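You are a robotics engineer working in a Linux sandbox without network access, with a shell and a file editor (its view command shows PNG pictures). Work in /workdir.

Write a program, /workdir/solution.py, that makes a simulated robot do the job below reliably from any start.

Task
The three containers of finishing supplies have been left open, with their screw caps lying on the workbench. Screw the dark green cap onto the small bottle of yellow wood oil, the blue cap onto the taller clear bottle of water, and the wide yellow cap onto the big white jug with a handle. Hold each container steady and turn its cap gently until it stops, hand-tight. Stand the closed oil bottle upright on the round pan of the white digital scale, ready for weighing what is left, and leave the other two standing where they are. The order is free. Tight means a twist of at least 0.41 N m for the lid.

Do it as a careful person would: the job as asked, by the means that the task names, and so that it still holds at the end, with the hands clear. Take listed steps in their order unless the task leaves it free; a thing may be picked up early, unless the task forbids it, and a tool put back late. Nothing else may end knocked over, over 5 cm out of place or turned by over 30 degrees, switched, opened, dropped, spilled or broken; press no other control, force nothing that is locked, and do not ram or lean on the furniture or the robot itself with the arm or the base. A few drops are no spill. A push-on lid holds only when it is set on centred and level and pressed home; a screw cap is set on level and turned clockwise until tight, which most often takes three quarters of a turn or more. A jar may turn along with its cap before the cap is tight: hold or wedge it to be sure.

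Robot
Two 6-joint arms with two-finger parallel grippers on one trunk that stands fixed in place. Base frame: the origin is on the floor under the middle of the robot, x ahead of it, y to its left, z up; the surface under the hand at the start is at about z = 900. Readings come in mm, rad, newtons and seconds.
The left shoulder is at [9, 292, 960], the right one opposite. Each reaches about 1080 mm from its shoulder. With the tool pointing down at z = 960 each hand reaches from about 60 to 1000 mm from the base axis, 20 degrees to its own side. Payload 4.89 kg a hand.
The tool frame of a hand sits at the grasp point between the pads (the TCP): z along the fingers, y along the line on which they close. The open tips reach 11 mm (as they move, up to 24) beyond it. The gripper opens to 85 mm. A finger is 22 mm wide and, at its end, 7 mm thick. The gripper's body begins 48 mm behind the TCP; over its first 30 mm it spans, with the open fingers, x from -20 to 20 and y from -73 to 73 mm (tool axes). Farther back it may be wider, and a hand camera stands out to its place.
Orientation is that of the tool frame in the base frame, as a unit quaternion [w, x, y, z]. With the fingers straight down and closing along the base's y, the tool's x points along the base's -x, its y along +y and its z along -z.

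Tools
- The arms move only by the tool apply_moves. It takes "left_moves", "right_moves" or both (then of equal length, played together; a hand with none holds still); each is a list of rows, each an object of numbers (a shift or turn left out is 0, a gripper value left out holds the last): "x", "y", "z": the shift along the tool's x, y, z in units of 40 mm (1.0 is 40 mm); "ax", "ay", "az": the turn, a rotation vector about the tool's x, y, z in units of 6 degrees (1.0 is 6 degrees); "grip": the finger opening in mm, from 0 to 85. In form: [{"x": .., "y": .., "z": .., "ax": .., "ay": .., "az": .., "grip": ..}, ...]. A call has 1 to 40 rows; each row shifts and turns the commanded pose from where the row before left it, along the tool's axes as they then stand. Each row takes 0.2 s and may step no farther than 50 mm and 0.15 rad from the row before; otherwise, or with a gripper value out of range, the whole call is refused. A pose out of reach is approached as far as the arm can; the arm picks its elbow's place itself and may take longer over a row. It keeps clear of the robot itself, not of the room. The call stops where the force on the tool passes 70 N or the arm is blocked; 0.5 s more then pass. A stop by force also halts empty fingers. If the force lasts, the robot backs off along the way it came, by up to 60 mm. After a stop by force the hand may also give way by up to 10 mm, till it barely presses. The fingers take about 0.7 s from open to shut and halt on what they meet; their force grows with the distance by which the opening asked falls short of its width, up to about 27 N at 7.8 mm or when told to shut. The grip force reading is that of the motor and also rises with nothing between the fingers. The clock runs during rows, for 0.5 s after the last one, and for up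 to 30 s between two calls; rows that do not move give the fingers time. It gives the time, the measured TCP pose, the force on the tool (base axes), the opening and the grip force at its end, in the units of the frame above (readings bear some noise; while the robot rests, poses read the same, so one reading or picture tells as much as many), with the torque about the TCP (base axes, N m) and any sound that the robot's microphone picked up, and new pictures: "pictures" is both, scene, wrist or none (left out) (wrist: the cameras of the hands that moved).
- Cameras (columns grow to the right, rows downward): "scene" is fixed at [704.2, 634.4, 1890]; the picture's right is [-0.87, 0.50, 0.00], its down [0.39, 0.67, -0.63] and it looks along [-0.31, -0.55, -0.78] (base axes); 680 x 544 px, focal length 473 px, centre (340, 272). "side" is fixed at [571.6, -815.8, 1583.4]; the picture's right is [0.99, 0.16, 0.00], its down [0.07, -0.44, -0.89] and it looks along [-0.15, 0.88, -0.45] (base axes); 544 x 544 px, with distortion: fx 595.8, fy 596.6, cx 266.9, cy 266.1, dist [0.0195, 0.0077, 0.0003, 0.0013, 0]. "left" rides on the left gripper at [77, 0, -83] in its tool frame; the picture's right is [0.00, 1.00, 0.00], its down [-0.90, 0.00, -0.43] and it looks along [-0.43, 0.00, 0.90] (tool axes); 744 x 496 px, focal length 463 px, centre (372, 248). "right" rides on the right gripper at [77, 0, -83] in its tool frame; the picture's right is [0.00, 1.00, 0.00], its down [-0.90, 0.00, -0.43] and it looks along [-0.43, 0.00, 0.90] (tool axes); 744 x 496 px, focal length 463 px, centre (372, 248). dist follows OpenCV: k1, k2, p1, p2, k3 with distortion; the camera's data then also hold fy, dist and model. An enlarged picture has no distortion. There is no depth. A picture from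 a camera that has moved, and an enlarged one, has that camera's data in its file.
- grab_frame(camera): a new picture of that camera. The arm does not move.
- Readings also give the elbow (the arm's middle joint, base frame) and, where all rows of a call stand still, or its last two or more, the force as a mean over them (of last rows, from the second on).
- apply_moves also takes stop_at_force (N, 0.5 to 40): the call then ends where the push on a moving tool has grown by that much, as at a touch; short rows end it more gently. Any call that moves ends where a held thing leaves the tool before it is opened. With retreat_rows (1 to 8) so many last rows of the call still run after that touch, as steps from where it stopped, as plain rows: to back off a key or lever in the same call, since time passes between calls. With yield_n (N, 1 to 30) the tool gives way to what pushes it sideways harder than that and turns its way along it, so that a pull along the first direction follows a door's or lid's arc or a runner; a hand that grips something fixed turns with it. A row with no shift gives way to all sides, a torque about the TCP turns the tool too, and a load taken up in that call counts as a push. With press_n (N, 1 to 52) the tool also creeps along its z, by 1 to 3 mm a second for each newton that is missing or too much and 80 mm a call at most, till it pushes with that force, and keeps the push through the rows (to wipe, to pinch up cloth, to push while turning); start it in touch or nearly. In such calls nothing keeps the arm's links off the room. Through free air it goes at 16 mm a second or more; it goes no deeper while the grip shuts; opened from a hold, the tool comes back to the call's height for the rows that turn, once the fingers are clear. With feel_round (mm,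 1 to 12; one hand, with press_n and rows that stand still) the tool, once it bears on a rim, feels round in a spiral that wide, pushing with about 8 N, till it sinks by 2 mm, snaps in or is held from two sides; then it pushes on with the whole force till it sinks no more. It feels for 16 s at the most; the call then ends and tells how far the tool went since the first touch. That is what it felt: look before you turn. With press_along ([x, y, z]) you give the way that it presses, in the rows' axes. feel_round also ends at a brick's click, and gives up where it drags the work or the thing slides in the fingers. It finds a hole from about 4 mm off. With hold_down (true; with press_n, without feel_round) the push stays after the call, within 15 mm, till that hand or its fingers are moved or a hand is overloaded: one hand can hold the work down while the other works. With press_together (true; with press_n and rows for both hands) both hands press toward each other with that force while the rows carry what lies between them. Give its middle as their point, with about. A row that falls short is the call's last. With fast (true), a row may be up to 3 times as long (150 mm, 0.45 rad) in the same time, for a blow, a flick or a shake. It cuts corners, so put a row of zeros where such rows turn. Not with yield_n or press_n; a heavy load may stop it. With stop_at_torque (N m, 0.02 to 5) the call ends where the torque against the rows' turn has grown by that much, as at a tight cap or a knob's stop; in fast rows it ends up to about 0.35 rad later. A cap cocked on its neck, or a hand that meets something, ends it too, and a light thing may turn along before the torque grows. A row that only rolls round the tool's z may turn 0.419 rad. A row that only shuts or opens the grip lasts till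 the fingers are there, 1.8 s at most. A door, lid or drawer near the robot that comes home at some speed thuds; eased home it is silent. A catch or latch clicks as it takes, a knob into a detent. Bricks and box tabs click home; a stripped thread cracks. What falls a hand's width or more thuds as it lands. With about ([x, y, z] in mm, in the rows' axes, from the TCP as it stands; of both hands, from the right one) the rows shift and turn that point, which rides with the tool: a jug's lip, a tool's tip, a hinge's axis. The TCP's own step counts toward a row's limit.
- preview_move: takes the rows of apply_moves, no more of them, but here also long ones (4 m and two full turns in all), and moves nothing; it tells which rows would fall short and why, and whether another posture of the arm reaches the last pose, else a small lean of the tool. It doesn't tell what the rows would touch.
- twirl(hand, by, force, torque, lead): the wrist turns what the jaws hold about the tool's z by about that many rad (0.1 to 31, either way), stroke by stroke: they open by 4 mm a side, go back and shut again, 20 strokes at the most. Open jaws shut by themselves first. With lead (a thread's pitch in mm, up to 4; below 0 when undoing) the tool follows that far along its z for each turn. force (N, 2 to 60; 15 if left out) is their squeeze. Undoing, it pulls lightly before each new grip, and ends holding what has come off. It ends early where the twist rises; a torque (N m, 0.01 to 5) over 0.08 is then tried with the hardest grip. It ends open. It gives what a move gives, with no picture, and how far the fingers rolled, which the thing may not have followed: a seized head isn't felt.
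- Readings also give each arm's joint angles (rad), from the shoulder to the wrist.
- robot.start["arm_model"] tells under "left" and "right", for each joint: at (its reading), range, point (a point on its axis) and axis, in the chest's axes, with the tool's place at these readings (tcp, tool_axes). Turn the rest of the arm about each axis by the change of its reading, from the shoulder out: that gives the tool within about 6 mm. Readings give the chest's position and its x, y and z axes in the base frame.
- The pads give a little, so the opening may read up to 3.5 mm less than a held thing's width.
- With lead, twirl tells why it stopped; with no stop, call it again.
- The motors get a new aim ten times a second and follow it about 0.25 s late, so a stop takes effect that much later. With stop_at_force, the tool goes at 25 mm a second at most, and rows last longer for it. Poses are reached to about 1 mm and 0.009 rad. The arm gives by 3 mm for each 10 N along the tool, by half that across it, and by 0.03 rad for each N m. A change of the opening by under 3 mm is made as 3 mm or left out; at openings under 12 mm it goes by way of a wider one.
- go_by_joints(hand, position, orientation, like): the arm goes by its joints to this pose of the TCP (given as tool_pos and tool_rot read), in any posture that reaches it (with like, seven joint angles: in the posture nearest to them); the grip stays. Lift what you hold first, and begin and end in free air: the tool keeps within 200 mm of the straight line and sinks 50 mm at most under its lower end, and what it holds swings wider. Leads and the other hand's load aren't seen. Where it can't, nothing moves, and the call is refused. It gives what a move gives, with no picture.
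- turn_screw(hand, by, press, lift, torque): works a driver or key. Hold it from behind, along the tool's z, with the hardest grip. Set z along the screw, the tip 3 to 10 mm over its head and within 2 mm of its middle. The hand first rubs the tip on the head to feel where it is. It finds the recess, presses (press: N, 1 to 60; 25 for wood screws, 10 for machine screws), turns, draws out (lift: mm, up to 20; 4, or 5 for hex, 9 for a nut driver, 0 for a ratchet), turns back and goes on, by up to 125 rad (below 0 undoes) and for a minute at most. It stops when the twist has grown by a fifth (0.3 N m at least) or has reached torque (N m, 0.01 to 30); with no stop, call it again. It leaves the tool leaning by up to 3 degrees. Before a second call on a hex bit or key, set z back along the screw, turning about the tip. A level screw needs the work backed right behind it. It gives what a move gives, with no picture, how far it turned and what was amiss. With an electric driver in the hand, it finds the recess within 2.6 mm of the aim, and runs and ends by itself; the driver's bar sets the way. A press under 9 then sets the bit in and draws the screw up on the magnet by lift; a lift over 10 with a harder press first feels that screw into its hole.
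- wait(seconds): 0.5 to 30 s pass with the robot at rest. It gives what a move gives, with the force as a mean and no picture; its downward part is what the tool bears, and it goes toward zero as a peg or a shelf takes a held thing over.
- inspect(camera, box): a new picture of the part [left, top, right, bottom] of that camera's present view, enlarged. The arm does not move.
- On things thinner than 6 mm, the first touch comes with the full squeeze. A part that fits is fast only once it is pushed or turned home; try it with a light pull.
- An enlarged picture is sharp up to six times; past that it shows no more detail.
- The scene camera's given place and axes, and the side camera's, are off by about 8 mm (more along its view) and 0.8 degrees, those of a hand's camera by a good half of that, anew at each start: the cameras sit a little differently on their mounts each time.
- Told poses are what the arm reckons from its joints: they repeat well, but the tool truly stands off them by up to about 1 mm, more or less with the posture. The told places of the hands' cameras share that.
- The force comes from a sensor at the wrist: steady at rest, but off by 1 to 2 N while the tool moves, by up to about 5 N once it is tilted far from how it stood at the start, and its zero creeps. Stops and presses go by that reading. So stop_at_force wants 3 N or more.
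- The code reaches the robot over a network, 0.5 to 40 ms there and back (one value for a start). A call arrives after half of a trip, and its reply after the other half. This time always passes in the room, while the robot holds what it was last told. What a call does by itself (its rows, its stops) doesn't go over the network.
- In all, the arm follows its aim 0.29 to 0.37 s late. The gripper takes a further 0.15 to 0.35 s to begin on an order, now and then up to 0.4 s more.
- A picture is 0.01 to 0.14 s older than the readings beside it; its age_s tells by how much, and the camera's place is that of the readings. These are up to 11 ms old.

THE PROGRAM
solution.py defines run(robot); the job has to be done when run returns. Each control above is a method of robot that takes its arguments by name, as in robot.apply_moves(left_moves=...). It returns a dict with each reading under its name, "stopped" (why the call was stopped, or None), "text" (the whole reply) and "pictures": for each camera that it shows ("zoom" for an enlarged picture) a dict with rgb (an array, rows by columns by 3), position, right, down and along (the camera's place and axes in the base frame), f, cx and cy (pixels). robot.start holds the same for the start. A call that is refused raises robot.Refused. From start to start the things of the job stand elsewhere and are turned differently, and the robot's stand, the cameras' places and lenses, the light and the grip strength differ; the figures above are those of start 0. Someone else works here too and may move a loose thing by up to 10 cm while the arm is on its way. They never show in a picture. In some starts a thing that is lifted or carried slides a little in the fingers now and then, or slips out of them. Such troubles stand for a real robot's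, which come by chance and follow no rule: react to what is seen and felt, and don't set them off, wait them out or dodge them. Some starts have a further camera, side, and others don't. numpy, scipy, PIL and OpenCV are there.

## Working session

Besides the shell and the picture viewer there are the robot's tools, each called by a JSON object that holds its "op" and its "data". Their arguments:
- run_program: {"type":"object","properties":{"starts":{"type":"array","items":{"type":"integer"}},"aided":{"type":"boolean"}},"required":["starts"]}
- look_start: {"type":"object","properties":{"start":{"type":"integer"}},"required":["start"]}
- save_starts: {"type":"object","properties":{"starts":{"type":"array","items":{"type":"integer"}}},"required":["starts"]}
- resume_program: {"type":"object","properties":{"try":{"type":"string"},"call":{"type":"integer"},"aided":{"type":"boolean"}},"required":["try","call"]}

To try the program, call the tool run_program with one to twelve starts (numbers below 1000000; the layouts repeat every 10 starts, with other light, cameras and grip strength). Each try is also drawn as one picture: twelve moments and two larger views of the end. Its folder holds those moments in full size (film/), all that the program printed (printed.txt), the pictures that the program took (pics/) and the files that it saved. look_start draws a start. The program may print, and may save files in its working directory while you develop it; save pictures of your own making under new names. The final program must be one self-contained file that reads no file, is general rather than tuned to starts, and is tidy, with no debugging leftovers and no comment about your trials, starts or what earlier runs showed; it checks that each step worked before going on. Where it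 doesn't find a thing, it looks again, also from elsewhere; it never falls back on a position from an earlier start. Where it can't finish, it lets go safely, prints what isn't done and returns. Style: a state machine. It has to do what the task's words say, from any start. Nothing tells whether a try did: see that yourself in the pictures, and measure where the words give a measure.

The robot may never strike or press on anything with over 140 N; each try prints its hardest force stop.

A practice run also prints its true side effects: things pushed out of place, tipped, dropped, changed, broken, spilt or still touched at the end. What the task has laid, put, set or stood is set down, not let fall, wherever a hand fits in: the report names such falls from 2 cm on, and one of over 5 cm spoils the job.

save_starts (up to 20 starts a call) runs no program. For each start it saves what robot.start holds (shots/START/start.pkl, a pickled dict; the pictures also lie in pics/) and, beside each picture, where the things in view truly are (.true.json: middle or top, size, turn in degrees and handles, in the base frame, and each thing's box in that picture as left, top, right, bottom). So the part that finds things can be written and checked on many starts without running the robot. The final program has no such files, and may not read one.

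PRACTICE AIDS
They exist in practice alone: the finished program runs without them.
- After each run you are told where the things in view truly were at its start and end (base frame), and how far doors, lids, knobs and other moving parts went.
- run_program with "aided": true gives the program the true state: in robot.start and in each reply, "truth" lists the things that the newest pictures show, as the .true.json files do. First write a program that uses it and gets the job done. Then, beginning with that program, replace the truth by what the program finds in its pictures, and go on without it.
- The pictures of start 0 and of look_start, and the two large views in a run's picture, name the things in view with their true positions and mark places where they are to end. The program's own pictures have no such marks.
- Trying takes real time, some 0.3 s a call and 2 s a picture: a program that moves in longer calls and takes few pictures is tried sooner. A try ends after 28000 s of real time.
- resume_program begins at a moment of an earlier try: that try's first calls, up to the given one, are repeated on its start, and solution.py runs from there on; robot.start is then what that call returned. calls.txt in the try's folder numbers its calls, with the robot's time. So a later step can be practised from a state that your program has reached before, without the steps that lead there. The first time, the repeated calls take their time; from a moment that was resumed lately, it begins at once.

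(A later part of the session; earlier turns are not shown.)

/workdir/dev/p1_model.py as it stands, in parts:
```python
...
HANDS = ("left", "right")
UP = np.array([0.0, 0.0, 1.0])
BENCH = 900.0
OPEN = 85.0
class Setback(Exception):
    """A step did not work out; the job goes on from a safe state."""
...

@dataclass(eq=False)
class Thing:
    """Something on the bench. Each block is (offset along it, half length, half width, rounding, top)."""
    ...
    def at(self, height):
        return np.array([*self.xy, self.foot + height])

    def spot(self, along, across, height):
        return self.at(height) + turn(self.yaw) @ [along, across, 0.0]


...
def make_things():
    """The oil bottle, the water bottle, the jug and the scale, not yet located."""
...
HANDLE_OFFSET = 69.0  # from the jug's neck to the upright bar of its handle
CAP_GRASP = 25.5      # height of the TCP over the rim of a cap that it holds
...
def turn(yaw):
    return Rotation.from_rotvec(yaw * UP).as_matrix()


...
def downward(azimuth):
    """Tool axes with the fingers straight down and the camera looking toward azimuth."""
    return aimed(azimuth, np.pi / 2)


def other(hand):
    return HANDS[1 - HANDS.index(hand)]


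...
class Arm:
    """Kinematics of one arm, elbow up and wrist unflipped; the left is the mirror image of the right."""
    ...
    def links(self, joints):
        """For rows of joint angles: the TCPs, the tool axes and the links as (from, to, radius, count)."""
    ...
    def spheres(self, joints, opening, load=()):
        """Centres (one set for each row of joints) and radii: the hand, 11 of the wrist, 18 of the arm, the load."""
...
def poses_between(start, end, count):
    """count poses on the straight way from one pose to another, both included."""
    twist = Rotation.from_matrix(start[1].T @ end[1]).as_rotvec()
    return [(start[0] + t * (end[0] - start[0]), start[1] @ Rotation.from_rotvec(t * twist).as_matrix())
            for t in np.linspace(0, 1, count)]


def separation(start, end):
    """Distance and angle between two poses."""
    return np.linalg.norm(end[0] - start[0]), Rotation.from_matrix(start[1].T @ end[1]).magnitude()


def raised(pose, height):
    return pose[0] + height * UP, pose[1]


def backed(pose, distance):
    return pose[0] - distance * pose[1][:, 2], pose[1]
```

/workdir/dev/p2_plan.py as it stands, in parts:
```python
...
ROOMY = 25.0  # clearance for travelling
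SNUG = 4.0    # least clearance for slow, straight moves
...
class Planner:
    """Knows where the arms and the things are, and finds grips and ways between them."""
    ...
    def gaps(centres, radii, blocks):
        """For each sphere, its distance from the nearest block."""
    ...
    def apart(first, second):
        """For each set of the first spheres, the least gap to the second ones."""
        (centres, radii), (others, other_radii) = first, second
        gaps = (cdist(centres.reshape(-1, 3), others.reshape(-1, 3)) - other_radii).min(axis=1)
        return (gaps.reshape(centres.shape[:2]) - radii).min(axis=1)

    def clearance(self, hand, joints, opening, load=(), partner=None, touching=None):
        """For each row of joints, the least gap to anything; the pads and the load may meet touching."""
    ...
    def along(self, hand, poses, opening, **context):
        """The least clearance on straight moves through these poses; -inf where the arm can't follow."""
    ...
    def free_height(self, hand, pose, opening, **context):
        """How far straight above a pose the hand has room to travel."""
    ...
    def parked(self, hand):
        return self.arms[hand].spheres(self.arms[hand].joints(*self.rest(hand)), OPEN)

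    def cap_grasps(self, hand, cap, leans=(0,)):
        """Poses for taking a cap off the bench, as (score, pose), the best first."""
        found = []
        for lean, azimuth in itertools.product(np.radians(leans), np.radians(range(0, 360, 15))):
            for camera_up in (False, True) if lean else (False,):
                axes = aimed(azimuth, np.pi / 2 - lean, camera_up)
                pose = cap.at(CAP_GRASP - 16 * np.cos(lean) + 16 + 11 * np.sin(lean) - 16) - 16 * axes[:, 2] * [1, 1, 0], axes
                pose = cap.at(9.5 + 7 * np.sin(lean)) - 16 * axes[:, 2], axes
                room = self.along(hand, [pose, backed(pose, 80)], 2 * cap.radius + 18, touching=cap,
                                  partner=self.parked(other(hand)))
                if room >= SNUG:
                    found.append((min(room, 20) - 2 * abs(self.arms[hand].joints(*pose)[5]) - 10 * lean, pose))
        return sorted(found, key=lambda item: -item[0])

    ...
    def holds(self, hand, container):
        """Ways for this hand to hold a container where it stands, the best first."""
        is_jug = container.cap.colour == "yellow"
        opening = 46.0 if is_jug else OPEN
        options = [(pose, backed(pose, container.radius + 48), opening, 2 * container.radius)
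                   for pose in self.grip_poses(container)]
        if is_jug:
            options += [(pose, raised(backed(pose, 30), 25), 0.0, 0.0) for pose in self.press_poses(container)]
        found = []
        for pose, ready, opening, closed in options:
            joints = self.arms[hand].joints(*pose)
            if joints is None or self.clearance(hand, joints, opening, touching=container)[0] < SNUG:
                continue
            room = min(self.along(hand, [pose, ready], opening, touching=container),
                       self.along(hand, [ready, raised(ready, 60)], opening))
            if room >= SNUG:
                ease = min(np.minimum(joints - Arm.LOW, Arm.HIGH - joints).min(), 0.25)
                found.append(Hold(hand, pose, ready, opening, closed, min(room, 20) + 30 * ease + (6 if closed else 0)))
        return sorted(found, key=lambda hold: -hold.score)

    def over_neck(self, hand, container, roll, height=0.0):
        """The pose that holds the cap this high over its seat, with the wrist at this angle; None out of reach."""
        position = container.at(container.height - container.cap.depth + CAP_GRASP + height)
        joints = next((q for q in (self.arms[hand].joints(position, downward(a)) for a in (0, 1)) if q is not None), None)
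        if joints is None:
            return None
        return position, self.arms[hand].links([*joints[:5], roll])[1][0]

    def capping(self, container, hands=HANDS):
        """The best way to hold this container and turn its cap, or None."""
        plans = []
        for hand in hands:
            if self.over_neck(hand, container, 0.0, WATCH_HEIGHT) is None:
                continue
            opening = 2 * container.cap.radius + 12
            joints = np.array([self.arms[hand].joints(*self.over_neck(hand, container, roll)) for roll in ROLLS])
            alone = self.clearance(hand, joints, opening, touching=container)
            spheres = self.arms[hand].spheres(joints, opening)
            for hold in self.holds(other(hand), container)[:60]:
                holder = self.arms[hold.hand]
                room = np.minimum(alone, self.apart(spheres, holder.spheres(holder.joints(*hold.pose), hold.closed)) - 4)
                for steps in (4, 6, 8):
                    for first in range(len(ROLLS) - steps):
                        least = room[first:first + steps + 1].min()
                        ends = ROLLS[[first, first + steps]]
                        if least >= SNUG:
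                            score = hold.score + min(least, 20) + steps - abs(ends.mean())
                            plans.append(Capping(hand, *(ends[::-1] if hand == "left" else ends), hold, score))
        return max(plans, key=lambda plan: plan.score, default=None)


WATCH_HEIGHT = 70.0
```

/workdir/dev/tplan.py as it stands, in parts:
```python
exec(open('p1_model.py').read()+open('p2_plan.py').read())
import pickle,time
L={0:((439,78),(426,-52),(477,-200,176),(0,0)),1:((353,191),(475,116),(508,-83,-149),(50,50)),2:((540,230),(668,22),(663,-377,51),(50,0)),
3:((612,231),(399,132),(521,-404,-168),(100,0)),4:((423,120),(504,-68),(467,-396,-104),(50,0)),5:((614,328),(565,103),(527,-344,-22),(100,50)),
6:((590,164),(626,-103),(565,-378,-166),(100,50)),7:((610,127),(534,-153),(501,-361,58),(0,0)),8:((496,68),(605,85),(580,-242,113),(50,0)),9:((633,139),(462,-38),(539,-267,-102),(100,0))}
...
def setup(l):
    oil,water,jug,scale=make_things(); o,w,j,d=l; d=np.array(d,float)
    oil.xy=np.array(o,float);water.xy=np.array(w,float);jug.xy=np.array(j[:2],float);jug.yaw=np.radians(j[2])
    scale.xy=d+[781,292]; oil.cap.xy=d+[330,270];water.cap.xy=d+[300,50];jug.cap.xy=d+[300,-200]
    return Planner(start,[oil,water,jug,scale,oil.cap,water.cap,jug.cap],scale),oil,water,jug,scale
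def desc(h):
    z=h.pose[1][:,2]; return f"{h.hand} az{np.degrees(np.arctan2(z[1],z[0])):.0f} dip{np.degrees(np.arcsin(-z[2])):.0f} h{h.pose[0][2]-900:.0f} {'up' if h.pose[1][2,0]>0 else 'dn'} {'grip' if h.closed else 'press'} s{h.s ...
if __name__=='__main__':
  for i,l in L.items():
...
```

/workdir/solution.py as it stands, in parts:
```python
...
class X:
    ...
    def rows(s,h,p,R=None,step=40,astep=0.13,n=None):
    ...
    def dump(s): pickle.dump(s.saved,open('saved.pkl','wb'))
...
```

```bash
cd /workdir/dev; python3 - <<'E'
s=open('p2_plan.py').read()
s=s.replace('''                pose = cap.at(CAP_GRASP - 16 * np.cos(lean) + 16 + 11 * np.sin(lean) - 16) - 16 * axes[:, 2] * [1, 1, 0], axes
''','')
s=s.replace('''                    found.append((min(room, 20) - 2 * abs(self.arms[hand].joints(*pose)[5]) - 10 * lean, pose))''',
'''                    found.append((comfort(room) - 2 * abs(self.arms[hand].joints(*pose)[5]) - 10 * lean, pose))''')
s=s.replace('''                ease = min(np.minimum(joints - Arm.LOW, Arm.HIGH - joints).min(), 0.25)
                found.append(Hold(hand, pose, ready, opening, closed, min(room, 20) + 30 * ease + (6 if closed else 0)))
''','''                score = comfort(room) + self.ease(hand, joints) + (8 if closed else 0)
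                found.append(Hold(hand, pose, ready, opening, closed, score))
''')
s=s.replace("score = hold.score + min(least, 20) + steps - abs(ends.mean())","score = hold.score + comfort(least) + steps / 2 - abs(ends.mean())")
s=s.replace('''    def cap_grasps(''','''    def ease(self, hand, joints):
        """A score that is high for a posture near the resting one and well inside the joints' ranges."""
        slack = min(np.minimum(joints - Arm.LOW, Arm.HIGH - joints).min(), 0.25)
        return 30 * slack - np.abs(joints - self.arms[hand].joints(*self.rest(hand))) @ [2, 1, 1, 2, 1, 1]

    def cap_grasps(''')
s=s.replace('''@dataclass
class Hold:''','''def comfort(room):
    """A score for a clearance: the first millimetres count most."""
    return 25 * (1 - np.exp(-room / 15))


@dataclass
class Hold:''')
s=s.replace('''

WATCH_HEIGHT = 70.0
''','''
    def viewpoint(self, hand, thing, target, opening, load=(), partner=None):
        """A pose from which the hand's camera has a close and open view of a point on a thing, or None."""
        best = (-np.inf, None)
        blocks = self.blocks(t for t in self.things if t is not thing)
        stations = ((0, 95), (20, 130), (60, 170)) + (() if load else ((150, 210), (260, 260), (380, 300)))
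        for (back, height), azimuth in itertools.product(stations, np.radians(range(0, 360, 15))):
            pose = target + turn(azimuth) @ [-back, 0, height], downward(azimuth)
            joints = self.arms[hand].joints(*pose)
            if joints is None:
                continue
            room = self.clearance(hand, joints, opening, load, partner)[0]
            ray = np.linspace(target, pose[0] + pose[1] @ CAMERA, 14)[None, 1:], np.linspace(thing.radius, 5, 13)
            sight = min(self.gaps(*ray, blocks).min(), self.apart(ray, partner)[0])
            score = min(room, ROOMY + 5) + 2 * min(sight, 8) - 0.08 * (back + height) + self.ease(hand, joints)
            if room >= 15 and score > best[0]:
                best = (score, pose)
        return best[1]

    def carry_way(self, hold, bottle, partner):
        """Upright poses that take a held bottle low over the bench, up beside the scale and over its pan."""
        axes, foot = hold.pose[1], bottle.at(0)
        load = [(*(axes.T @ (bottle.at(height) - hold.pose[0])), bottle.radius + 3) for height in range(30, 150, 25)]
        over = self.scale.at(self.scale.height + 12)
        toward = np.arctan2(*(foot - over)[1::-1])
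        ways = []
        for swing, side, detour in itertools.product(np.radians((0, -25, 25, -50, 50, -90, 90, -130, 130)),
                                                     (0, 0.5, -0.5, 1.0, -1.0), (0, 90, -90, 170, -170)):
            beside = over + turn(toward + side) @ [215, 0, 0]
            middle = (foot + beside) / 2 + turn(toward) @ [0, detour, 0]
            low = bottle.foot + 16
            stops = [(foot[:2], low, 0), (middle[:2], low, 0.5), (beside[:2], low, 1),
                     (beside[:2], over[2], 1), (over[:2], over[2], 1)]
            poses = [(np.array([*xy, z]) + turn(t * swing) @ (hold.pose[0] - foot), turn(t * swing) @ axes)
                     for xy, z, t in stops]
            end = raised(poses[-1], -12)
            room = self.along(hold.hand, [end, backed(end, 90)], OPEN, partner=partner, touching=bottle)
            if room >= SNUG:
                room = min(room, self.along(hold.hand, poses, hold.closed, load=load, partner=partner, touching=bottle))
            if room >= SNUG:
                ease = self.ease(hold.hand, self.arms[hold.hand].joints(*end))
                ways.append((comfort(room) + ease - 2 * abs(swing) - 2 * abs(side) - 0.02 * abs(detour), poses))
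                if len(ways) >= 8:
                    break
        return max(ways, key=lambda way: way[0], default=None)

    def carrying(self, bottle):
        """The best side grip with which a hand can take the bottle to the scale, or None."""
        plans = []
        for hand in HANDS:
            if np.linalg.norm(self.scale.xy - (self.arms[hand].base * self.arms[hand].mirror)[:2]) > 1020:
                continue
            for hold in self.holds(hand, bottle)[:40:2]:
                way = self.carry_way(hold, bottle, self.parked(other(hand)))
                if way is not None:
                    plans.append((hold.score + way[0], hold))
                if len(plans) >= 6:
                    break
        return max(plans, key=lambda plan: plan[0], default=(0, None))[1]

''')
s=s.replace('''ROLLS =''','''WATCH_HEIGHT = 70.0
CAMERA = np.array([77.0, 0.0, -83.0])
ROLLS =''')
open('p2_plan.py','w').write(s)
E
cat > p4_hands.py <<'E'
# ---------------------------------------------------------------- moving the hands

class Hands:
    """Turns poses into the robot's rows and keeps its latest readings."""

    def __init__(self, robot, planner):
        self.robot = robot
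        self.planner = planner
        self.reading = robot.start
        self.load = {hand: [] for hand in HANDS}

    def pose(self, hand):
        rotation = Rotation.from_quat(np.roll(self.reading[hand + "_tool_rot"], -1))
        return np.array(self.reading[hand + "_tool_pos"], float), rotation.as_matrix()

    def joints(self, hand):
        return np.delete(self.reading[hand + "_joint angles"], 2)

    def opening(self, hand):
        return float(np.clip(self.reading[hand + "_grip_width"], 0, OPEN))

    def force(self, hand):
        return np.array(self.reading[hand + "_wrist_force"])

    def twist(self, hand):
        return self.reading[hand + "_torque"][2]

    def context(self, hand):
        """What the planner needs to know of this hand's fingers and load, and of the other arm."""
        mate = other(hand)
        return dict(opening=self.opening(hand), load=self.load[hand],
                    partner=self.planner.arms[mate].spheres(self.joints(mate), self.opening(mate), self.load[mate]))

    def play(self, hand, rows, **options):
        """Plays rows; returns why they stopped early, or None."""
        for first in range(0, len(rows), 40):
            self.reading = self.robot.apply_moves(**{hand + "_moves": rows[first:first + 40]}, **options)
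            if self.reading["stopped"]:
                return self.reading["stopped"]
        return None

    def follow(self, hand, poses, **options):
        rows, (position, axes) = [], self.pose(hand)
        for next_position, next_axes in poses:
            shift = axes.T @ (next_position - position) / 40
            twist = Rotation.from_matrix(axes.T @ next_axes).as_rotvec(degrees=True) / 6
            rows.append(dict(zip(("x", "y", "z", "ax", "ay", "az"), map(float, [*shift, *twist]))))
            position, axes = next_position, next_axes
        return self.play(hand, rows, **options)

    def toward(self, hand, pose, step=30.0, **options):
        """A straight move; returns why it stopped early, or None."""
        distance, angle = separation(self.pose(hand), pose)
        count = 2 + int(max(distance / step, angle / 0.13))
        return self.follow(hand, poses_between(self.pose(hand), pose, count)[1:], **options)

    def move(self, hand, pose, step=30.0, within=None, **options):
        """A straight move that has to arrive; with within, it is corrected to that many mm."""
        for _ in range(4):
            stopped = self.toward(hand, pose, step, **options)
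            distance, angle = separation(self.pose(hand), pose)
            if stopped or distance > 12 or angle > 0.1:
                raise Setback(f"the {hand} hand did not get through: {stopped or 'it fell short'}")
            if within is None or (distance < within and angle < 0.012):
                return

    def travel(self, hand, pose):
        """Rises until there is room, goes round whatever is in the way and comes straight down to the pose."""
        arm, context = self.planner.arms[hand], self.context(hand)
        if np.all(np.less(separation(self.pose(hand), pose), (12, 0.05))):
            return self.move(hand, pose, within=3.0)
        rise, drop = (self.planner.free_height(hand, end, **context) for end in (self.pose(hand), pose))
        entry = raised(pose, drop)
        if self.planner.along(hand, [entry, pose], **context) < 0:
            raise Setback(f"the {hand} hand has no room where it has to go")
        if rise:
            self.move(hand, raised(self.pose(hand), rise), step=20)
        route = self.planner.route(hand, self.joints(hand), arm.joints(*entry), **context)
        if route is None:
            raise Setback(f"no free way for the {hand} arm")
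        for start, end in zip(route, route[1:]):
            dense = list(zip(*arm.links(np.linspace(start, end, 21))[:2]))
            distance, angle = 20 * np.max([separation(a, b) for a, b in zip(dense, dense[1:])], axis=0)
            count = 2 + int(max(distance / 36, angle / 0.125, np.abs(end - start).max() / 0.14))
            stopped = self.follow(hand, list(zip(*arm.links(np.linspace(start, end, count)[1:])[:2])))
            if stopped or np.abs(self.joints(hand) - end).max() > 0.2:
                raise Setback(f"the {hand} arm did not get through: {stopped or 'it fell short'}")
        if drop:
            self.move(hand, entry, within=1.5)
        self.move(hand, pose, step=20, within=1.5)

    def grip(self, hand, opening):
        """Opens or shuts the fingers; returns the opening that they end at."""
        self.play(hand, [{"grip": float(opening)}])
        return self.opening(hand)

    def lower(self, hand, distance):
        """Goes straight down, at most this far; tells whether it touched something."""
        return bool(self.toward(hand, raised(self.pose(hand), -distance), step=2.5, stop_at_force=4))

    def grab_frame(self, hand):
        self.reading = self.robot.grab_frame(camera=hand)
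        return self.reading["pictures"][hand]


E
cat > p5_job.py <<'E'
# ---------------------------------------------------------------- the job

TIGHT = 0.41  # N m
FIRM = 0.18   # from this twist on, the cap is in the last part of its thread
MAX_SETBACKS = 14


class Job:
    """The state machine: each state is a method that returns the next one."""

    def __init__(self, robot):
        self.robot = robot
        self.oil, self.water, self.jug, self.scale = make_things()
        self.containers = (self.oil, self.water, self.jug)
        self.things = [self.scale, *self.containers, *(container.cap for container in self.containers)]
        self.planner = Planner(robot.start, self.things, self.scale)
        self.hands = Hands(robot, self.planner)
        self.eyes = Eyes(self.hands)
        self.container = None  # the one being worked on
        self.capping = None    # the plan for it
        self.grasp = None      # the pose in which its cap is taken
        self.hold = None       # the hold in force, from the moment that the hand leaves its ready pose
        self.setbacks = 0

    def run(self):
        state = self.survey
        while state is not None:
            try:
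                state = state()
            except (Setback, self.robot.Refused) as trouble:
                print(f"Setback in {state.__name__}: {trouble}")
                self.setbacks += 1
                state = self.recover if self.setbacks <= MAX_SETBACKS else self.give_up if state != self.give_up else None
        for line in self.not_done() or ["Done: all three caps are tight and the oil bottle stands on the scale."]:
            print(line)

    def not_done(self):
        lines = [f"Not done: the {c.cap.name} is not tight on the {c.name}." for c in self.containers if c.twist < TIGHT]
        return lines + ([] if self.oil.foot > BENCH else ["Not done: the oil bottle is not on the scale."])

    # ---- looking

    def update(self, thing, view):
        """Finds a thing in a view; returns how far it is from where it was thought to be, or None."""
        found = self.eyes.locate(thing, view)
        if found is None:
            return None
        shift = np.inf if thing.xy is None else np.linalg.norm(found[0] - thing.xy) + 60 * abs(wrapped(found[1] - thing.yaw))
        thing.xy, thing.yaw = found
        return shift

    def look_at(self, hand, thing):
        """A fresh look at a thing that should be in view; returns how far it has moved."""
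        shift = self.update(thing, self.eyes.view(hand))
        if shift is None:
            raise Setback(f"the {thing.name} is not to be seen")
        return shift

    def watch(self, hand, thing, height, partner=None):
        """Brings a hand's camera to where it sees a thing well, with the other arm as it is or as given."""
        context = self.hands.context(hand)
        if partner is not None:
            context["partner"] = tuple(np.concatenate(pair, axis=pair[0].ndim - 2 if pair[0].ndim > 1 else 0)
                                       for pair in zip(context["partner"], partner))
        pose = self.planner.viewpoint(hand, thing, thing.at(height), **context)
        if pose is None:
            raise Setback(f"the {hand} hand can't get a view of the {thing.name}")
        self.hands.travel(hand, pose)

    def rest(self):
        for hand in sorted(HANDS, key=lambda hand: -self.hands.pose(hand)[0][2]):
            self.hands.travel(hand, self.planner.rest(hand))
            if self.hands.opening(hand) < OPEN - 3:
                self.hands.grip(hand, OPEN)

    def look_over(self):
        """Finds everything anew, from as many places as it takes."""
        wanted = [t for t in self.things if not any(t is c.cap and c.closed for c in self.containers)]
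        for x, y, azimuth in LOOKOUTS:
            for hand, side in zip(HANDS, (1, -1)):
                if not wanted:
                    break
                self.hands.travel(hand, (np.array([x, side * y, 1350.0]), downward(side * np.radians(azimuth))))
                view = self.eyes.view(hand)
                wanted = [thing for thing in wanted if self.update(thing, view) is None]
                if y < 250:
                    self.hands.travel(hand, self.planner.rest(hand))
        self.rest()
        return wanted

    # ---- states

    def survey(self):
        """Learns how each hand's camera sits on its mount."""
        self.rest()
        for hand, side in zip(HANDS, (1, -1)):
            views = []
            for x, y, z, azimuth in CALIBRATION_POSES:
                self.hands.travel(hand, (np.array([x, side * y, z], float), downward(side * np.radians(azimuth))))
                views.append(self.eyes.view(hand))
            self.eyes.calibrate(hand, views)
        return self.choose

    def choose(self):
        """Picks the next thing that can be done as things now stand."""
        missing = self.look_over()
        for container in self.containers:
            self.container = container
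            if container in missing or container.cap in missing:
                continue
            if container.twist < TIGHT:
                state = self.plan_capping()
                if state is not None:
                    return state
            elif container is self.oil and container.foot == BENCH and self.scale not in missing:
                if self.planner.carrying(container) is not None:
                    return self.take_bottle
        if self.not_done():
            raise Setback("not found: " + ", ".join(t.name for t in missing) if missing else "no way to go on")
        return None

    def plan_capping(self):
        container, cap = self.container, self.container.cap
        place, cap.xy = cap.xy, None
        plans = [plan for plan in (self.planner.capping(container, [hand]) for hand in HANDS) if plan]
        cap.xy = place
        options = [(plan.score + score, plan, pose) for plan in plans
                   for score, pose in self.planner.cap_grasps(plan.hand, cap)[:1]]
        if options:
            _, self.capping, self.grasp = max(options, key=lambda option: option[0])
            return self.fetch_cap
        return None

    def fetch_cap(self):
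        hands, hand, cap = self.hands, self.capping.hand, self.container.cap
        hands.grip(hand, 2 * cap.radius + 18)
        for _ in range(4):
            hands.travel(hand, backed(self.grasp, 75))
            shift = self.look_at(hand, cap)
            if shift < 6:
                break
            grasps = self.planner.cap_grasps(hand, cap)
            if not grasps:
                raise Setback(f"no room to take the {cap.name}")
            self.grasp = grasps[0][1]
        pose = cap.at(CAP_GRASP), self.grasp[1]
        hands.move(hand, raised(pose, cap.height + 6), step=15, stop_at_force=6, within=0.8)
        if self.look_at(hand, cap) > 4:
            raise Setback(f"the {cap.name} has moved")
        pose = cap.at(CAP_GRASP), self.grasp[1]
        hands.move(hand, pose, step=5, stop_at_force=6, within=0.5)
        if abs(hands.grip(hand, 0) - 2 * cap.radius) > 4:
            raise Setback(f"the fingers missed the {cap.name}")
        self.eyes.view(hand)
        cap.xy = None
        hands.load[hand] = [(0, 0, 15, cap.radius + 2)]
        hands.move(hand, raised(pose, 75), step=15)
        return self.steady_container

    def ready_hold(self, choose_hold, watcher):
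        """Brings a hand to the container's side while the other watches it, anew if it is moved meanwhile."""
        container = self.container
        for _ in range(4):
            planned_at = container.spot(HANDLE_OFFSET if container is self.jug else 0, 0, 0)
            hold = choose_hold()
            if hold is None:
                raise Setback(f"no way to hold the {container.name}")
            arm = self.planner.arms[hold.hand]
            coming = arm.spheres([arm.joints(*hold.pose), arm.joints(*hold.ready)], hold.opening)
            self.watch(watcher, container, container.mark[1], (coming[0].reshape(1, -1, 3), np.tile(coming[1], 2)))
            if self.look_at(watcher, container) > 8:
                continue
            if abs(self.hands.opening(hold.hand) - hold.opening) > 3:
                self.hands.grip(hold.hand, hold.opening)
            self.hands.travel(hold.hand, hold.ready)
            if self.look_at(watcher, container) > 8:
                self.hands.travel(hold.hand, self.planner.rest(hold.hand))
                continue
            shift = container.spot(HANDLE_OFFSET if container is self.jug and hold.closed else 0, 0, 0) - planned_at
            if container is self.jug and not hold.closed:
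                shift = np.zeros(3)
            hold.pose, hold.ready = ((pose[0] + shift, pose[1]) for pose in (hold.pose, hold.ready))
            return hold
        raise Setback(f"the {container.name} does not stay in place")

    def take_hold(self, hold):
        hands, hand = self.hands, hold.hand
        hands.move(hand, hold.ready, within=1.0)
        self.hold = hold
        hands.move(hand, hold.pose, step=5, stop_at_force=6, within=1.2)
        if hold.closed:
            if abs(hands.grip(hand, 0) - hold.closed) > 6:
                raise Setback(f"the fingers missed the {self.container.name}")
            return
        before = hands.force(hand)[2]
        if not hands.lower(hand, 25):
            raise Setback(f"the hand did not meet the {self.container.name}")
        down = [float(part) for part in hands.pose(hand)[1].T @ -UP]
        hands.play(hand, [{}] * 8, press_n=22, press_along=down, hold_down=True)
        if hands.force(hand)[2] - before < 12:
            raise Setback(f"the hand does not bear on the {self.container.name}")

    def let_go_of_container(self):
        hands, hold = self.hands, self.hold
        if hold.closed:
            hands.grip(hold.hand, hold.opening)
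        else:
            hands.toward(hold.hand, raised(hands.pose(hold.hand), 15), step=4)
        self.hold = None
        hands.load[hold.hand] = []
        position, axes = hands.pose(hold.hand)
        way_back = axes @ hold.pose[1].T @ (hold.ready[0] - hold.pose[0])
        hands.move(hold.hand, (position + way_back, axes), step=10)

    def steady_container(self):
        def choose_hold():
            self.capping = self.planner.capping(self.container, [hand]) or self.capping
            return self.capping.hold

        hand = self.capping.hand
        self.take_hold(self.ready_hold(choose_hold, hand))
        return self.set_cap

    def set_cap(self):
        """Lowers the cap over the neck, feeling for it where the cap meets the rim."""
        hands, hand, container = self.hands, self.capping.hand, self.container
        cap = container.cap
        if self.look_at(hand, container) > 8:
            raise Setback(f"the {container.name} was pushed aside")
        seat = self.planner.over_neck(hand, container, self.capping.first_roll)
        hands.travel(hand, raised(seat, WATCH_HEIGHT))
        hands.move(hand, raised(seat, cap.depth + 9), step=10, stop_at_force=6, within=0.5)
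        if not hands.lower(hand, cap.depth + 14):
            raise Setback(f"the {cap.name} did not meet the neck")
        for reach in (5, 8, None):
            if hands.pose(hand)[0][2] < seat[0][2] + 0.4 * cap.depth:
                break
            if reach is None:
                raise Setback(f"the {cap.name} does not go over the neck")
            hands.play(hand, [{}] * 5, press_n=8, feel_round=reach)
        container.xy = hands.pose(hand)[0][:2]
        container.closed = True
        hands.load[hand] = []
        return self.tighten

    def tighten(self):
        """Turns the cap stroke by stroke, the last part in small steps, up to its stop and never back."""
        hands, hand, container, plan = self.hands, self.capping.hand, self.container, self.capping
        cap = container.cap
        zero, firm_turn, peak = hands.twist(hand), 0.0, 0.0
        for _ in range(20):
            while True:
                before = hands.joints(hand)[5]
                left = np.degrees((plan.last_roll - before) * np.sign(plan.last_roll - plan.first_roll))
                if left < 2:
                    break
                if peak < FIRM:
                    count = 1 + int(left / 7)
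                    stopped = hands.play(hand, [{"az": float(left / count / 6)}] * count, press_n=6, stop_at_torque=FIRM)
                    peak = FIRM if stopped else hands.twist(hand) - zero
                    continue
                hands.play(hand, [{"az": 0.4}], press_n=3)
                twist = hands.twist(hand) - zero
                peak = max(peak, twist)
                firm_turn += 2.4 if twist > FIRM else 0.0
                if twist > cap.stop_twist or firm_turn > 45:
                    container.twist = peak
                    return self.let_go
            position = hands.pose(hand)[0]
            hands.grip(hand, 2 * cap.radius + 12)
            start = position, self.planner.over_neck(hand, container, plan.first_roll)[1]
            hands.toward(hand, raised((position, hands.pose(hand)[1]), 2))
            hands.move(hand, start, within=0.7)
            zero = hands.twist(hand)
            if abs(hands.grip(hand, 0) - 2 * cap.radius) > 4:
                raise Setback(f"the fingers lost the {cap.name}")
        raise Setback(f"the {cap.name} does not get tight")

    def let_go(self):
        hands, hand = self.hands, self.capping.hand
        hands.grip(hand, 2 * self.container.cap.radius + 14)
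        hands.move(hand, raised(hands.pose(hand), WATCH_HEIGHT), step=15)
        self.let_go_of_container()
        self.look_at(hand, self.container)
        print(f"The {self.container.cap.name} is on the {self.container.name}, at {self.container.twist:.2f} N m.")
        self.rest()
        return self.choose

    def take_bottle(self):
        hand = self.planner.carrying(self.oil).hand
        self.take_hold(self.ready_hold(lambda: self.planner.carrying(self.oil), other(hand)))
        return self.carry_bottle

    def carry_bottle(self):
        hands, hold, bottle = self.hands, self.hold, self.oil
        hand, watcher = hold.hand, other(hold.hand)
        hands.travel(watcher, self.planner.rest(watcher))
        way = self.planner.carry_way(hold, bottle, hands.context(hand)["partner"])
        if way is None:
            raise Setback("no free way to the scale")
        for pose in way[1]:
            hands.move(hand, pose, step=15)
            self.eyes.view(hand)
            if abs(hands.opening(hand) - hold.closed) > 6:
                raise Setback("the oil bottle has slipped out")
        return self.set_down

    def set_down(self):
        hands, hand = self.hands, self.hold.hand
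        if not hands.lower(hand, 20):
            raise Setback("the oil bottle did not meet the pan")
        self.oil.xy, self.oil.foot = self.scale.xy.copy(), BENCH + self.scale.height
        self.let_go_of_container()
        self.rest()
        return self.choose

    def recover(self):
        """Puts down and lets go of whatever is held, and brings the hands clear."""
        if self.hold:
            self.let_go_of_container()
        for hand in HANDS:
            self.hands.load[hand] = []
        self.rest()
        return self.choose

    def give_up(self):
        return None


LOOKOUTS = ((330, 330, 0), (420, 130, 0), (560, 300, 0), (560, 130, -20))
CALIBRATION_POSES = ((400, 300, 1350, -65), (400, 300, 1350, 65), (400, 300, 1270, 20), (330, 330, 1350, 0))


def wrapped(angle):
    return (angle + np.pi) % (2 * np.pi) - np.pi


def run(robot):
    Job(robot).run()
E
cat > p3_truth.py <<'E'
class Eyes:
    def __init__(self, hands): self.hands=hands; self.ident={}
    def view(self, hand):
        p=self.hands.grab_frame(hand); return dict(p,truth=self.hands.reading['truth'])
    def calibrate(self, hand, views): pass
    def locate(self, thing, view):
        key={'oil bottle':'wood oil','water bottle':'clean water','jug':'water jug','scale':'scale pan'}.get(thing.name)
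        for t in view['truth']:
            if key and t['name'].endswith(key):
                return np.array(t.get('centre',t.get('top'))[:2],float), np.radians(t['yaw']) if thing.name=='jug' else 0.0
            if not key and t['name']=='lid' and t['size'][0]==2*thing.radius and t['centre'][2]<930:
                c=np.array(t['centre'],float); d=c-view['position']
                u,v=int(view['cx']+view['f']*(d@view['right'])/(d@view['along'])),int(view['cy']+view['f']*(d@view['down'])/(d@view['along']))
                if not(8<u<736 and 8<v<488): continue
                r,g,b=view['rgb'][v-3:v+4,u-3:u+4].reshape(-1,3).mean(0)
                if thing.colour=='yellow' or (thing.colour=='blue' and b>1.15*g and b>1.3*r) or (thing.colour=='green' and g>=0.97*b and g>1.03*r): return c[:2],0.0
        return None


E
cat > dbg.py <<'E'


# ---- development only
import pickle, sys, time
_LOG = []
_grab = Hands.grab_frame
def _grab_logged(self, hand):
    p = _grab(self, hand)
    f = sys._getframe(1); names = []
    while f and len(names) < 5:
        names.append(f.f_code.co_name); f = f.f_back
    job = _JOB[0]
    ok, png = cv2.imencode('.png', p['rgb'][:, :, ::-1])
    _LOG.append(dict({k: v for k, v in p.items() if k != 'rgb'}, png=png, hand=hand, pose=self.pose(hand), width=self.opening(hand),
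                     clock=self.reading['clock'], truth=self.reading.get('truth'), where=names,
                     container=job.container and job.container.name, closed=[c.closed for c in job.containers],
                     belief={t.name: (None if t.xy is None else t.xy.copy(), t.yaw, t.foot) for t in job.things}))
    return p
Hands.grab_frame = _grab_logged
_play = Hands.play
_TR = []
def _play_logged(self, hand, rows, **o):
    r = _play(self, hand, rows, **o)
    f = sys._getframe(1); names = []
    while f and f.f_code.co_name != 'run':
        names.append(f.f_code.co_name); f = f.f_back
    l = self.reading
    _TR.append(f"{l['clock']:.1f} {hand[0]} {'<'.join(n for n in names if n not in ('follow','toward'))} n{len(rows)} p{l[hand+'_tool_pos']} q6 {l[hand+'_joint angles'][6]} F{l[hand+'_wrist_force']} T{l[hand+'_torque'][2]} w{l[hand+'_grip_width']}/{l[hand+'_gripper_force']} {(r or '')[:120]} {l.get('sound') or l.get('sounds') or l.get('heard') or ''}")
    extra = [k for k in l if k.split('_')[0] not in ('left', 'right') and k not in ('stopped', 'text', 'clock', 'chest position', 'chest axes', 'truth', 'pictures') and 'joints allow' not in k]
    if extra: _TR[-1] += ' ' + str({k: l[k] for k in extra})
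    return r
Hands.play = _play_logged
_JOB = []
def run(robot):
    job = Job(robot); _JOB[:] = [job]; _LOG.clear(); _TR.clear()
    t = time.process_time()
    try:
        job.run()
    finally:
        print('cpu %.0f s, %d pictures' % (time.process_time() - t, len(_LOG)))
        pickle.dump(_LOG, open('log.pkl', 'wb')); open('trace.txt', 'w').write('\n'.join(_TR) + '\n')
E
cat p1_model.py p2_plan.py p3_truth.py p4_hands.py p5_job.py dbg.py > ../solution.py
cat > tplan2.py <<'E'
exec(open('tplan.py').read().replace("__name__=='__main__'","False"))
for i,l in L.items():
    P,oil,water,jug,scale=setup(l); out=[]
    for c in (oil,water,jug):
        c.cap.xy=None; p=P.capping(c); out.append(f"{np.degrees([p.first_roll,p.last_roll]).round()} {desc(p.hold)}")
        if c is oil:
            t=time.time(); h=P.carrying(oil); out.append('C '+desc(h)+' %.1fs'%(time.time()-t)); oil.xy=scale.xy; oil.foot=937
    print(i,' | '.join(out))
E
python3 tplan2.py
```

```text
0 [-30.  30.] left az-140 dip20 h58 up grip s30 | C left az170 dip36 h72 up grip s31 3.8s | [-30.  30.] left az-150 dip28 h85 dn grip s26 | [-60.  60.] left az-40 dip20 h183 dn grip s27
1 [-15.  45.] left az-140 dip20 h58 up grip s31 | C left az-140 dip36 h72 up grip s30 9.8s | [-45.  15.] left az-120 dip20 h105 dn grip s26 | [ 60. -60.] right az70 dip36 h185 dn grip s29
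2 [ 15. -45.] right az-20 dip36 h72 dn grip s25 | C left az-150 dip36 h72 up grip s31 8.0s | [-60.   0.] left az-120 dip28 h105 dn grip s27 | [-60.  60.] left az-90 dip36 h185 dn grip s27
3 [-15. -75.] right az130 dip36 h72 dn grip s27 | C left az100 dip36 h72 up grip s29 3.5s | [ 30. -30.] right az160 dip28 h85 dn grip s26 | [-60.  60.] left az-30 dip20 h183 dn grip s27
4 [-15.  45.] left az-150 dip20 h58 up grip s31 | C left az170 dip36 h72 up grip s31 3.5s | [ 30. -30.] right az140 dip28 h85 dn grip s27 | [-60.  60.] left az-110 dip45 h243 dn press s24
5 [ 15. -45.] right az-10 dip36 h72 dn grip s24 | C left az120 dip36 h72 up grip s30 4.4s | [-45.  15.] left az-130 dip28 h85 dn grip s27 | [-15.  75.] left az-40 dip35 h240 dn press s22
6 [-30.  30.] left az-140 dip20 h58 up grip s31 | C left az-150 dip36 h72 up grip s31 4.1s | [-60.   0.] left az-130 dip28 h85 dn grip s26 | [-60.  60.] left az-30 dip20 h183 dn grip s27
7 [-15. -75.] right az120 dip36 h72 dn grip s27 | C left az100 dip36 h72 dn grip s27 5.3s | [-60.   0.] left az-140 dip28 h85 dn grip s26 | [-60.  60.] left az-120 dip36 h185 dn grip s28
8 [-105.  -45.] left az-70 dip36 h72 dn grip s26 | C left az-70 dip36 h72 dn grip s26 15.8s | [-60.   0.] left az-120 dip28 h105 dn grip s27 | [-60.  60.] left az-110 dip36 h185 dn grip s28
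9 [-75. -15.] left az-100 dip36 h72 dn grip s28 | C left az80 dip36 h72 up grip s28 3.3s | [-30.  30.] left az-150 dip28 h85 dn grip s27 | [-60.  60.] left az-100 dip45 h243 dn press s25
```

{"op": "run_program", "data": {"starts": [0], "aided": true}}

```text
start 0: the program crashed; ended at 9 s after 7 calls; force stops 0; side effects: none; picture: runs/010_start0/film.png
truly, at the start (base frame, mm): bottle of wood oil middle [439.0, 78.0, 974.0], turned 128.0 degrees; bottle of clean water middle [426.0, -52.0, 994.0], turned -126.0 degrees; deionised water jug middle [477.0, -200.0, 1034.0], turned 176.0 degrees; scale pan top [781.0, 292.0, 937.0], turned -90.0 degrees; lid middle [300.0, -200.0, 911.0], turned -90.0 degrees; lid middle [330.0, 270.0, 908.0], turned -90.0 degrees; lid middle [300.0, 50.0, 908.0], turned -90.0 degrees
truly, at the end (base frame, mm): bottle of wood oil middle [439.0, 78.0, 974.0], turned 128.0 degrees; bottle of clean water middle [426.0, -52.0, 994.0], turned -126.0 degrees; deionised water jug middle [477.0, -200.0, 1034.0], turned 176.0 degrees; scale pan top [781.0, 292.0, 937.0], turned -90.0 degrees; lid middle [330.0, 270.0, 908.0], turned -90.0 degrees
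cpu 0 s, 0 pictures
Traceback (most recent call last):
  File "solution.py", line 1024, in run
    job.run()
    ~~~~~~~^^
  File "solution.py", line 676, in run
    state = state()
  File "solution.py", line 747, in survey
    views.append(self.eyes.view(hand))
                 ~~~~~~~~~~~~~~^^^^^^
  File "solution.py", line 527, in view
    p=self.hands.grab_frame(hand); return dict(p,truth=self.hands.reading['truth'])
  File "solution.py", line 1000, in _grab_logged
    _LOG.append(dict({k: v for k, v in p.items() if k != 'rgb'}, png=png, hand=hand, pose=self.pose(hand), width=self.opening(hand),
                                                                                          ~~~~~~~~~^^^^^^
  File "solution.py", line 555, in pose
    rotation = Rotation.from_quat(np.roll(self.reading[hand + "_tool_rot"], -1))
                                          ~~~~~~~~~~~~^^^^^^^^^^^^^^^^^^^^
KeyError: 'left_tool_rot'
```

```bash
cd /workdir/dev; python3 - <<'E'
s=open('p4_hands.py').read()
s=s.replace('''        self.reading = self.robot.grab_frame(camera=hand)
''','''        self.reading = {**self.reading, **self.robot.grab_frame(camera=hand)}
''')
open('p4_hands.py','w').write(s)
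E
cat p1_model.py p2_plan.py p3_truth.py p4_hands.py p5_job.py dbg.py > ../solution.py
```

```text
(no output)
```

{"op": "run_program", "data": {"starts": [0], "aided": true}}

```text
start 0: the program ran to its end; ended at 818 s after 699 calls; force stops 0; side effects: none; picture: runs/011_start0/film.png
truly, at the start (base frame, mm): bottle of wood oil middle [439.0, 78.0, 974.0], turned 128.0 degrees; bottle of clean water middle [426.0, -52.0, 994.0], turned -126.0 degrees; deionised water jug middle [477.0, -200.0, 1034.0], turned 176.0 degrees; scale pan top [781.0, 292.0, 937.0], turned -90.0 degrees; lid middle [300.0, -200.0, 911.0], turned -90.0 degrees; lid middle [330.0, 270.0, 908.0], turned -90.0 degrees; lid middle [300.0, 50.0, 908.0], turned -90.0 degrees
truly, at the end (base frame, mm): bottle of wood oil middle [780.0, 293.0, 1012.0], turned -3.0 degrees; bottle of clean water middle [426.0, -52.0, 994.0], turned -126.0 degrees; deionised water jug middle [477.0, -200.0, 1034.0], turned 176.0 degrees; scale pan top [781.0, 292.0, 937.0], turned -90.0 degrees
truly, parts that move: blue scale tare button slides from 0 (shut) to 2 (open) mm: -0 at the start, -0 to -0 on the way, -0 at the end; pink scale power button slides from 0 (shut) to 2 (open) mm: -0 at the start, -0 to -0 on the way, -0 at the end
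The dark green cap is on the oil bottle, at 0.69 N m.
Setback in choose: not found: blue cap, yellow cap
Setback in choose: not found: blue cap, yellow cap
Setback in choose: not found: blue cap, yellow cap
Setback in choose: not found: blue cap, yellow cap
Setback in choose: not found: blue cap, yellow cap
Setback in choose: not found: blue cap, yellow cap
Setback in choose: not found: blue cap, yellow cap
Setback in choose: not found: blue cap, yellow cap
Setback in choose: not found: blue cap, yellow cap
Setback in choose: not found: blue cap, yellow cap
Setback in choose: not found: blue cap, yellow cap
Setback in choose: not found: blue cap, yellow cap
Setback in choose: not found: blue cap, yellow cap
Setback in choose: not found: blue cap, yellow cap
Setback in choose: not found: blue cap, yellow cap
Not done: the blue cap is not tight on the water bottle.
Not done: the yellow cap is not tight on the jug.
cpu 28 s, 158 pictures
```

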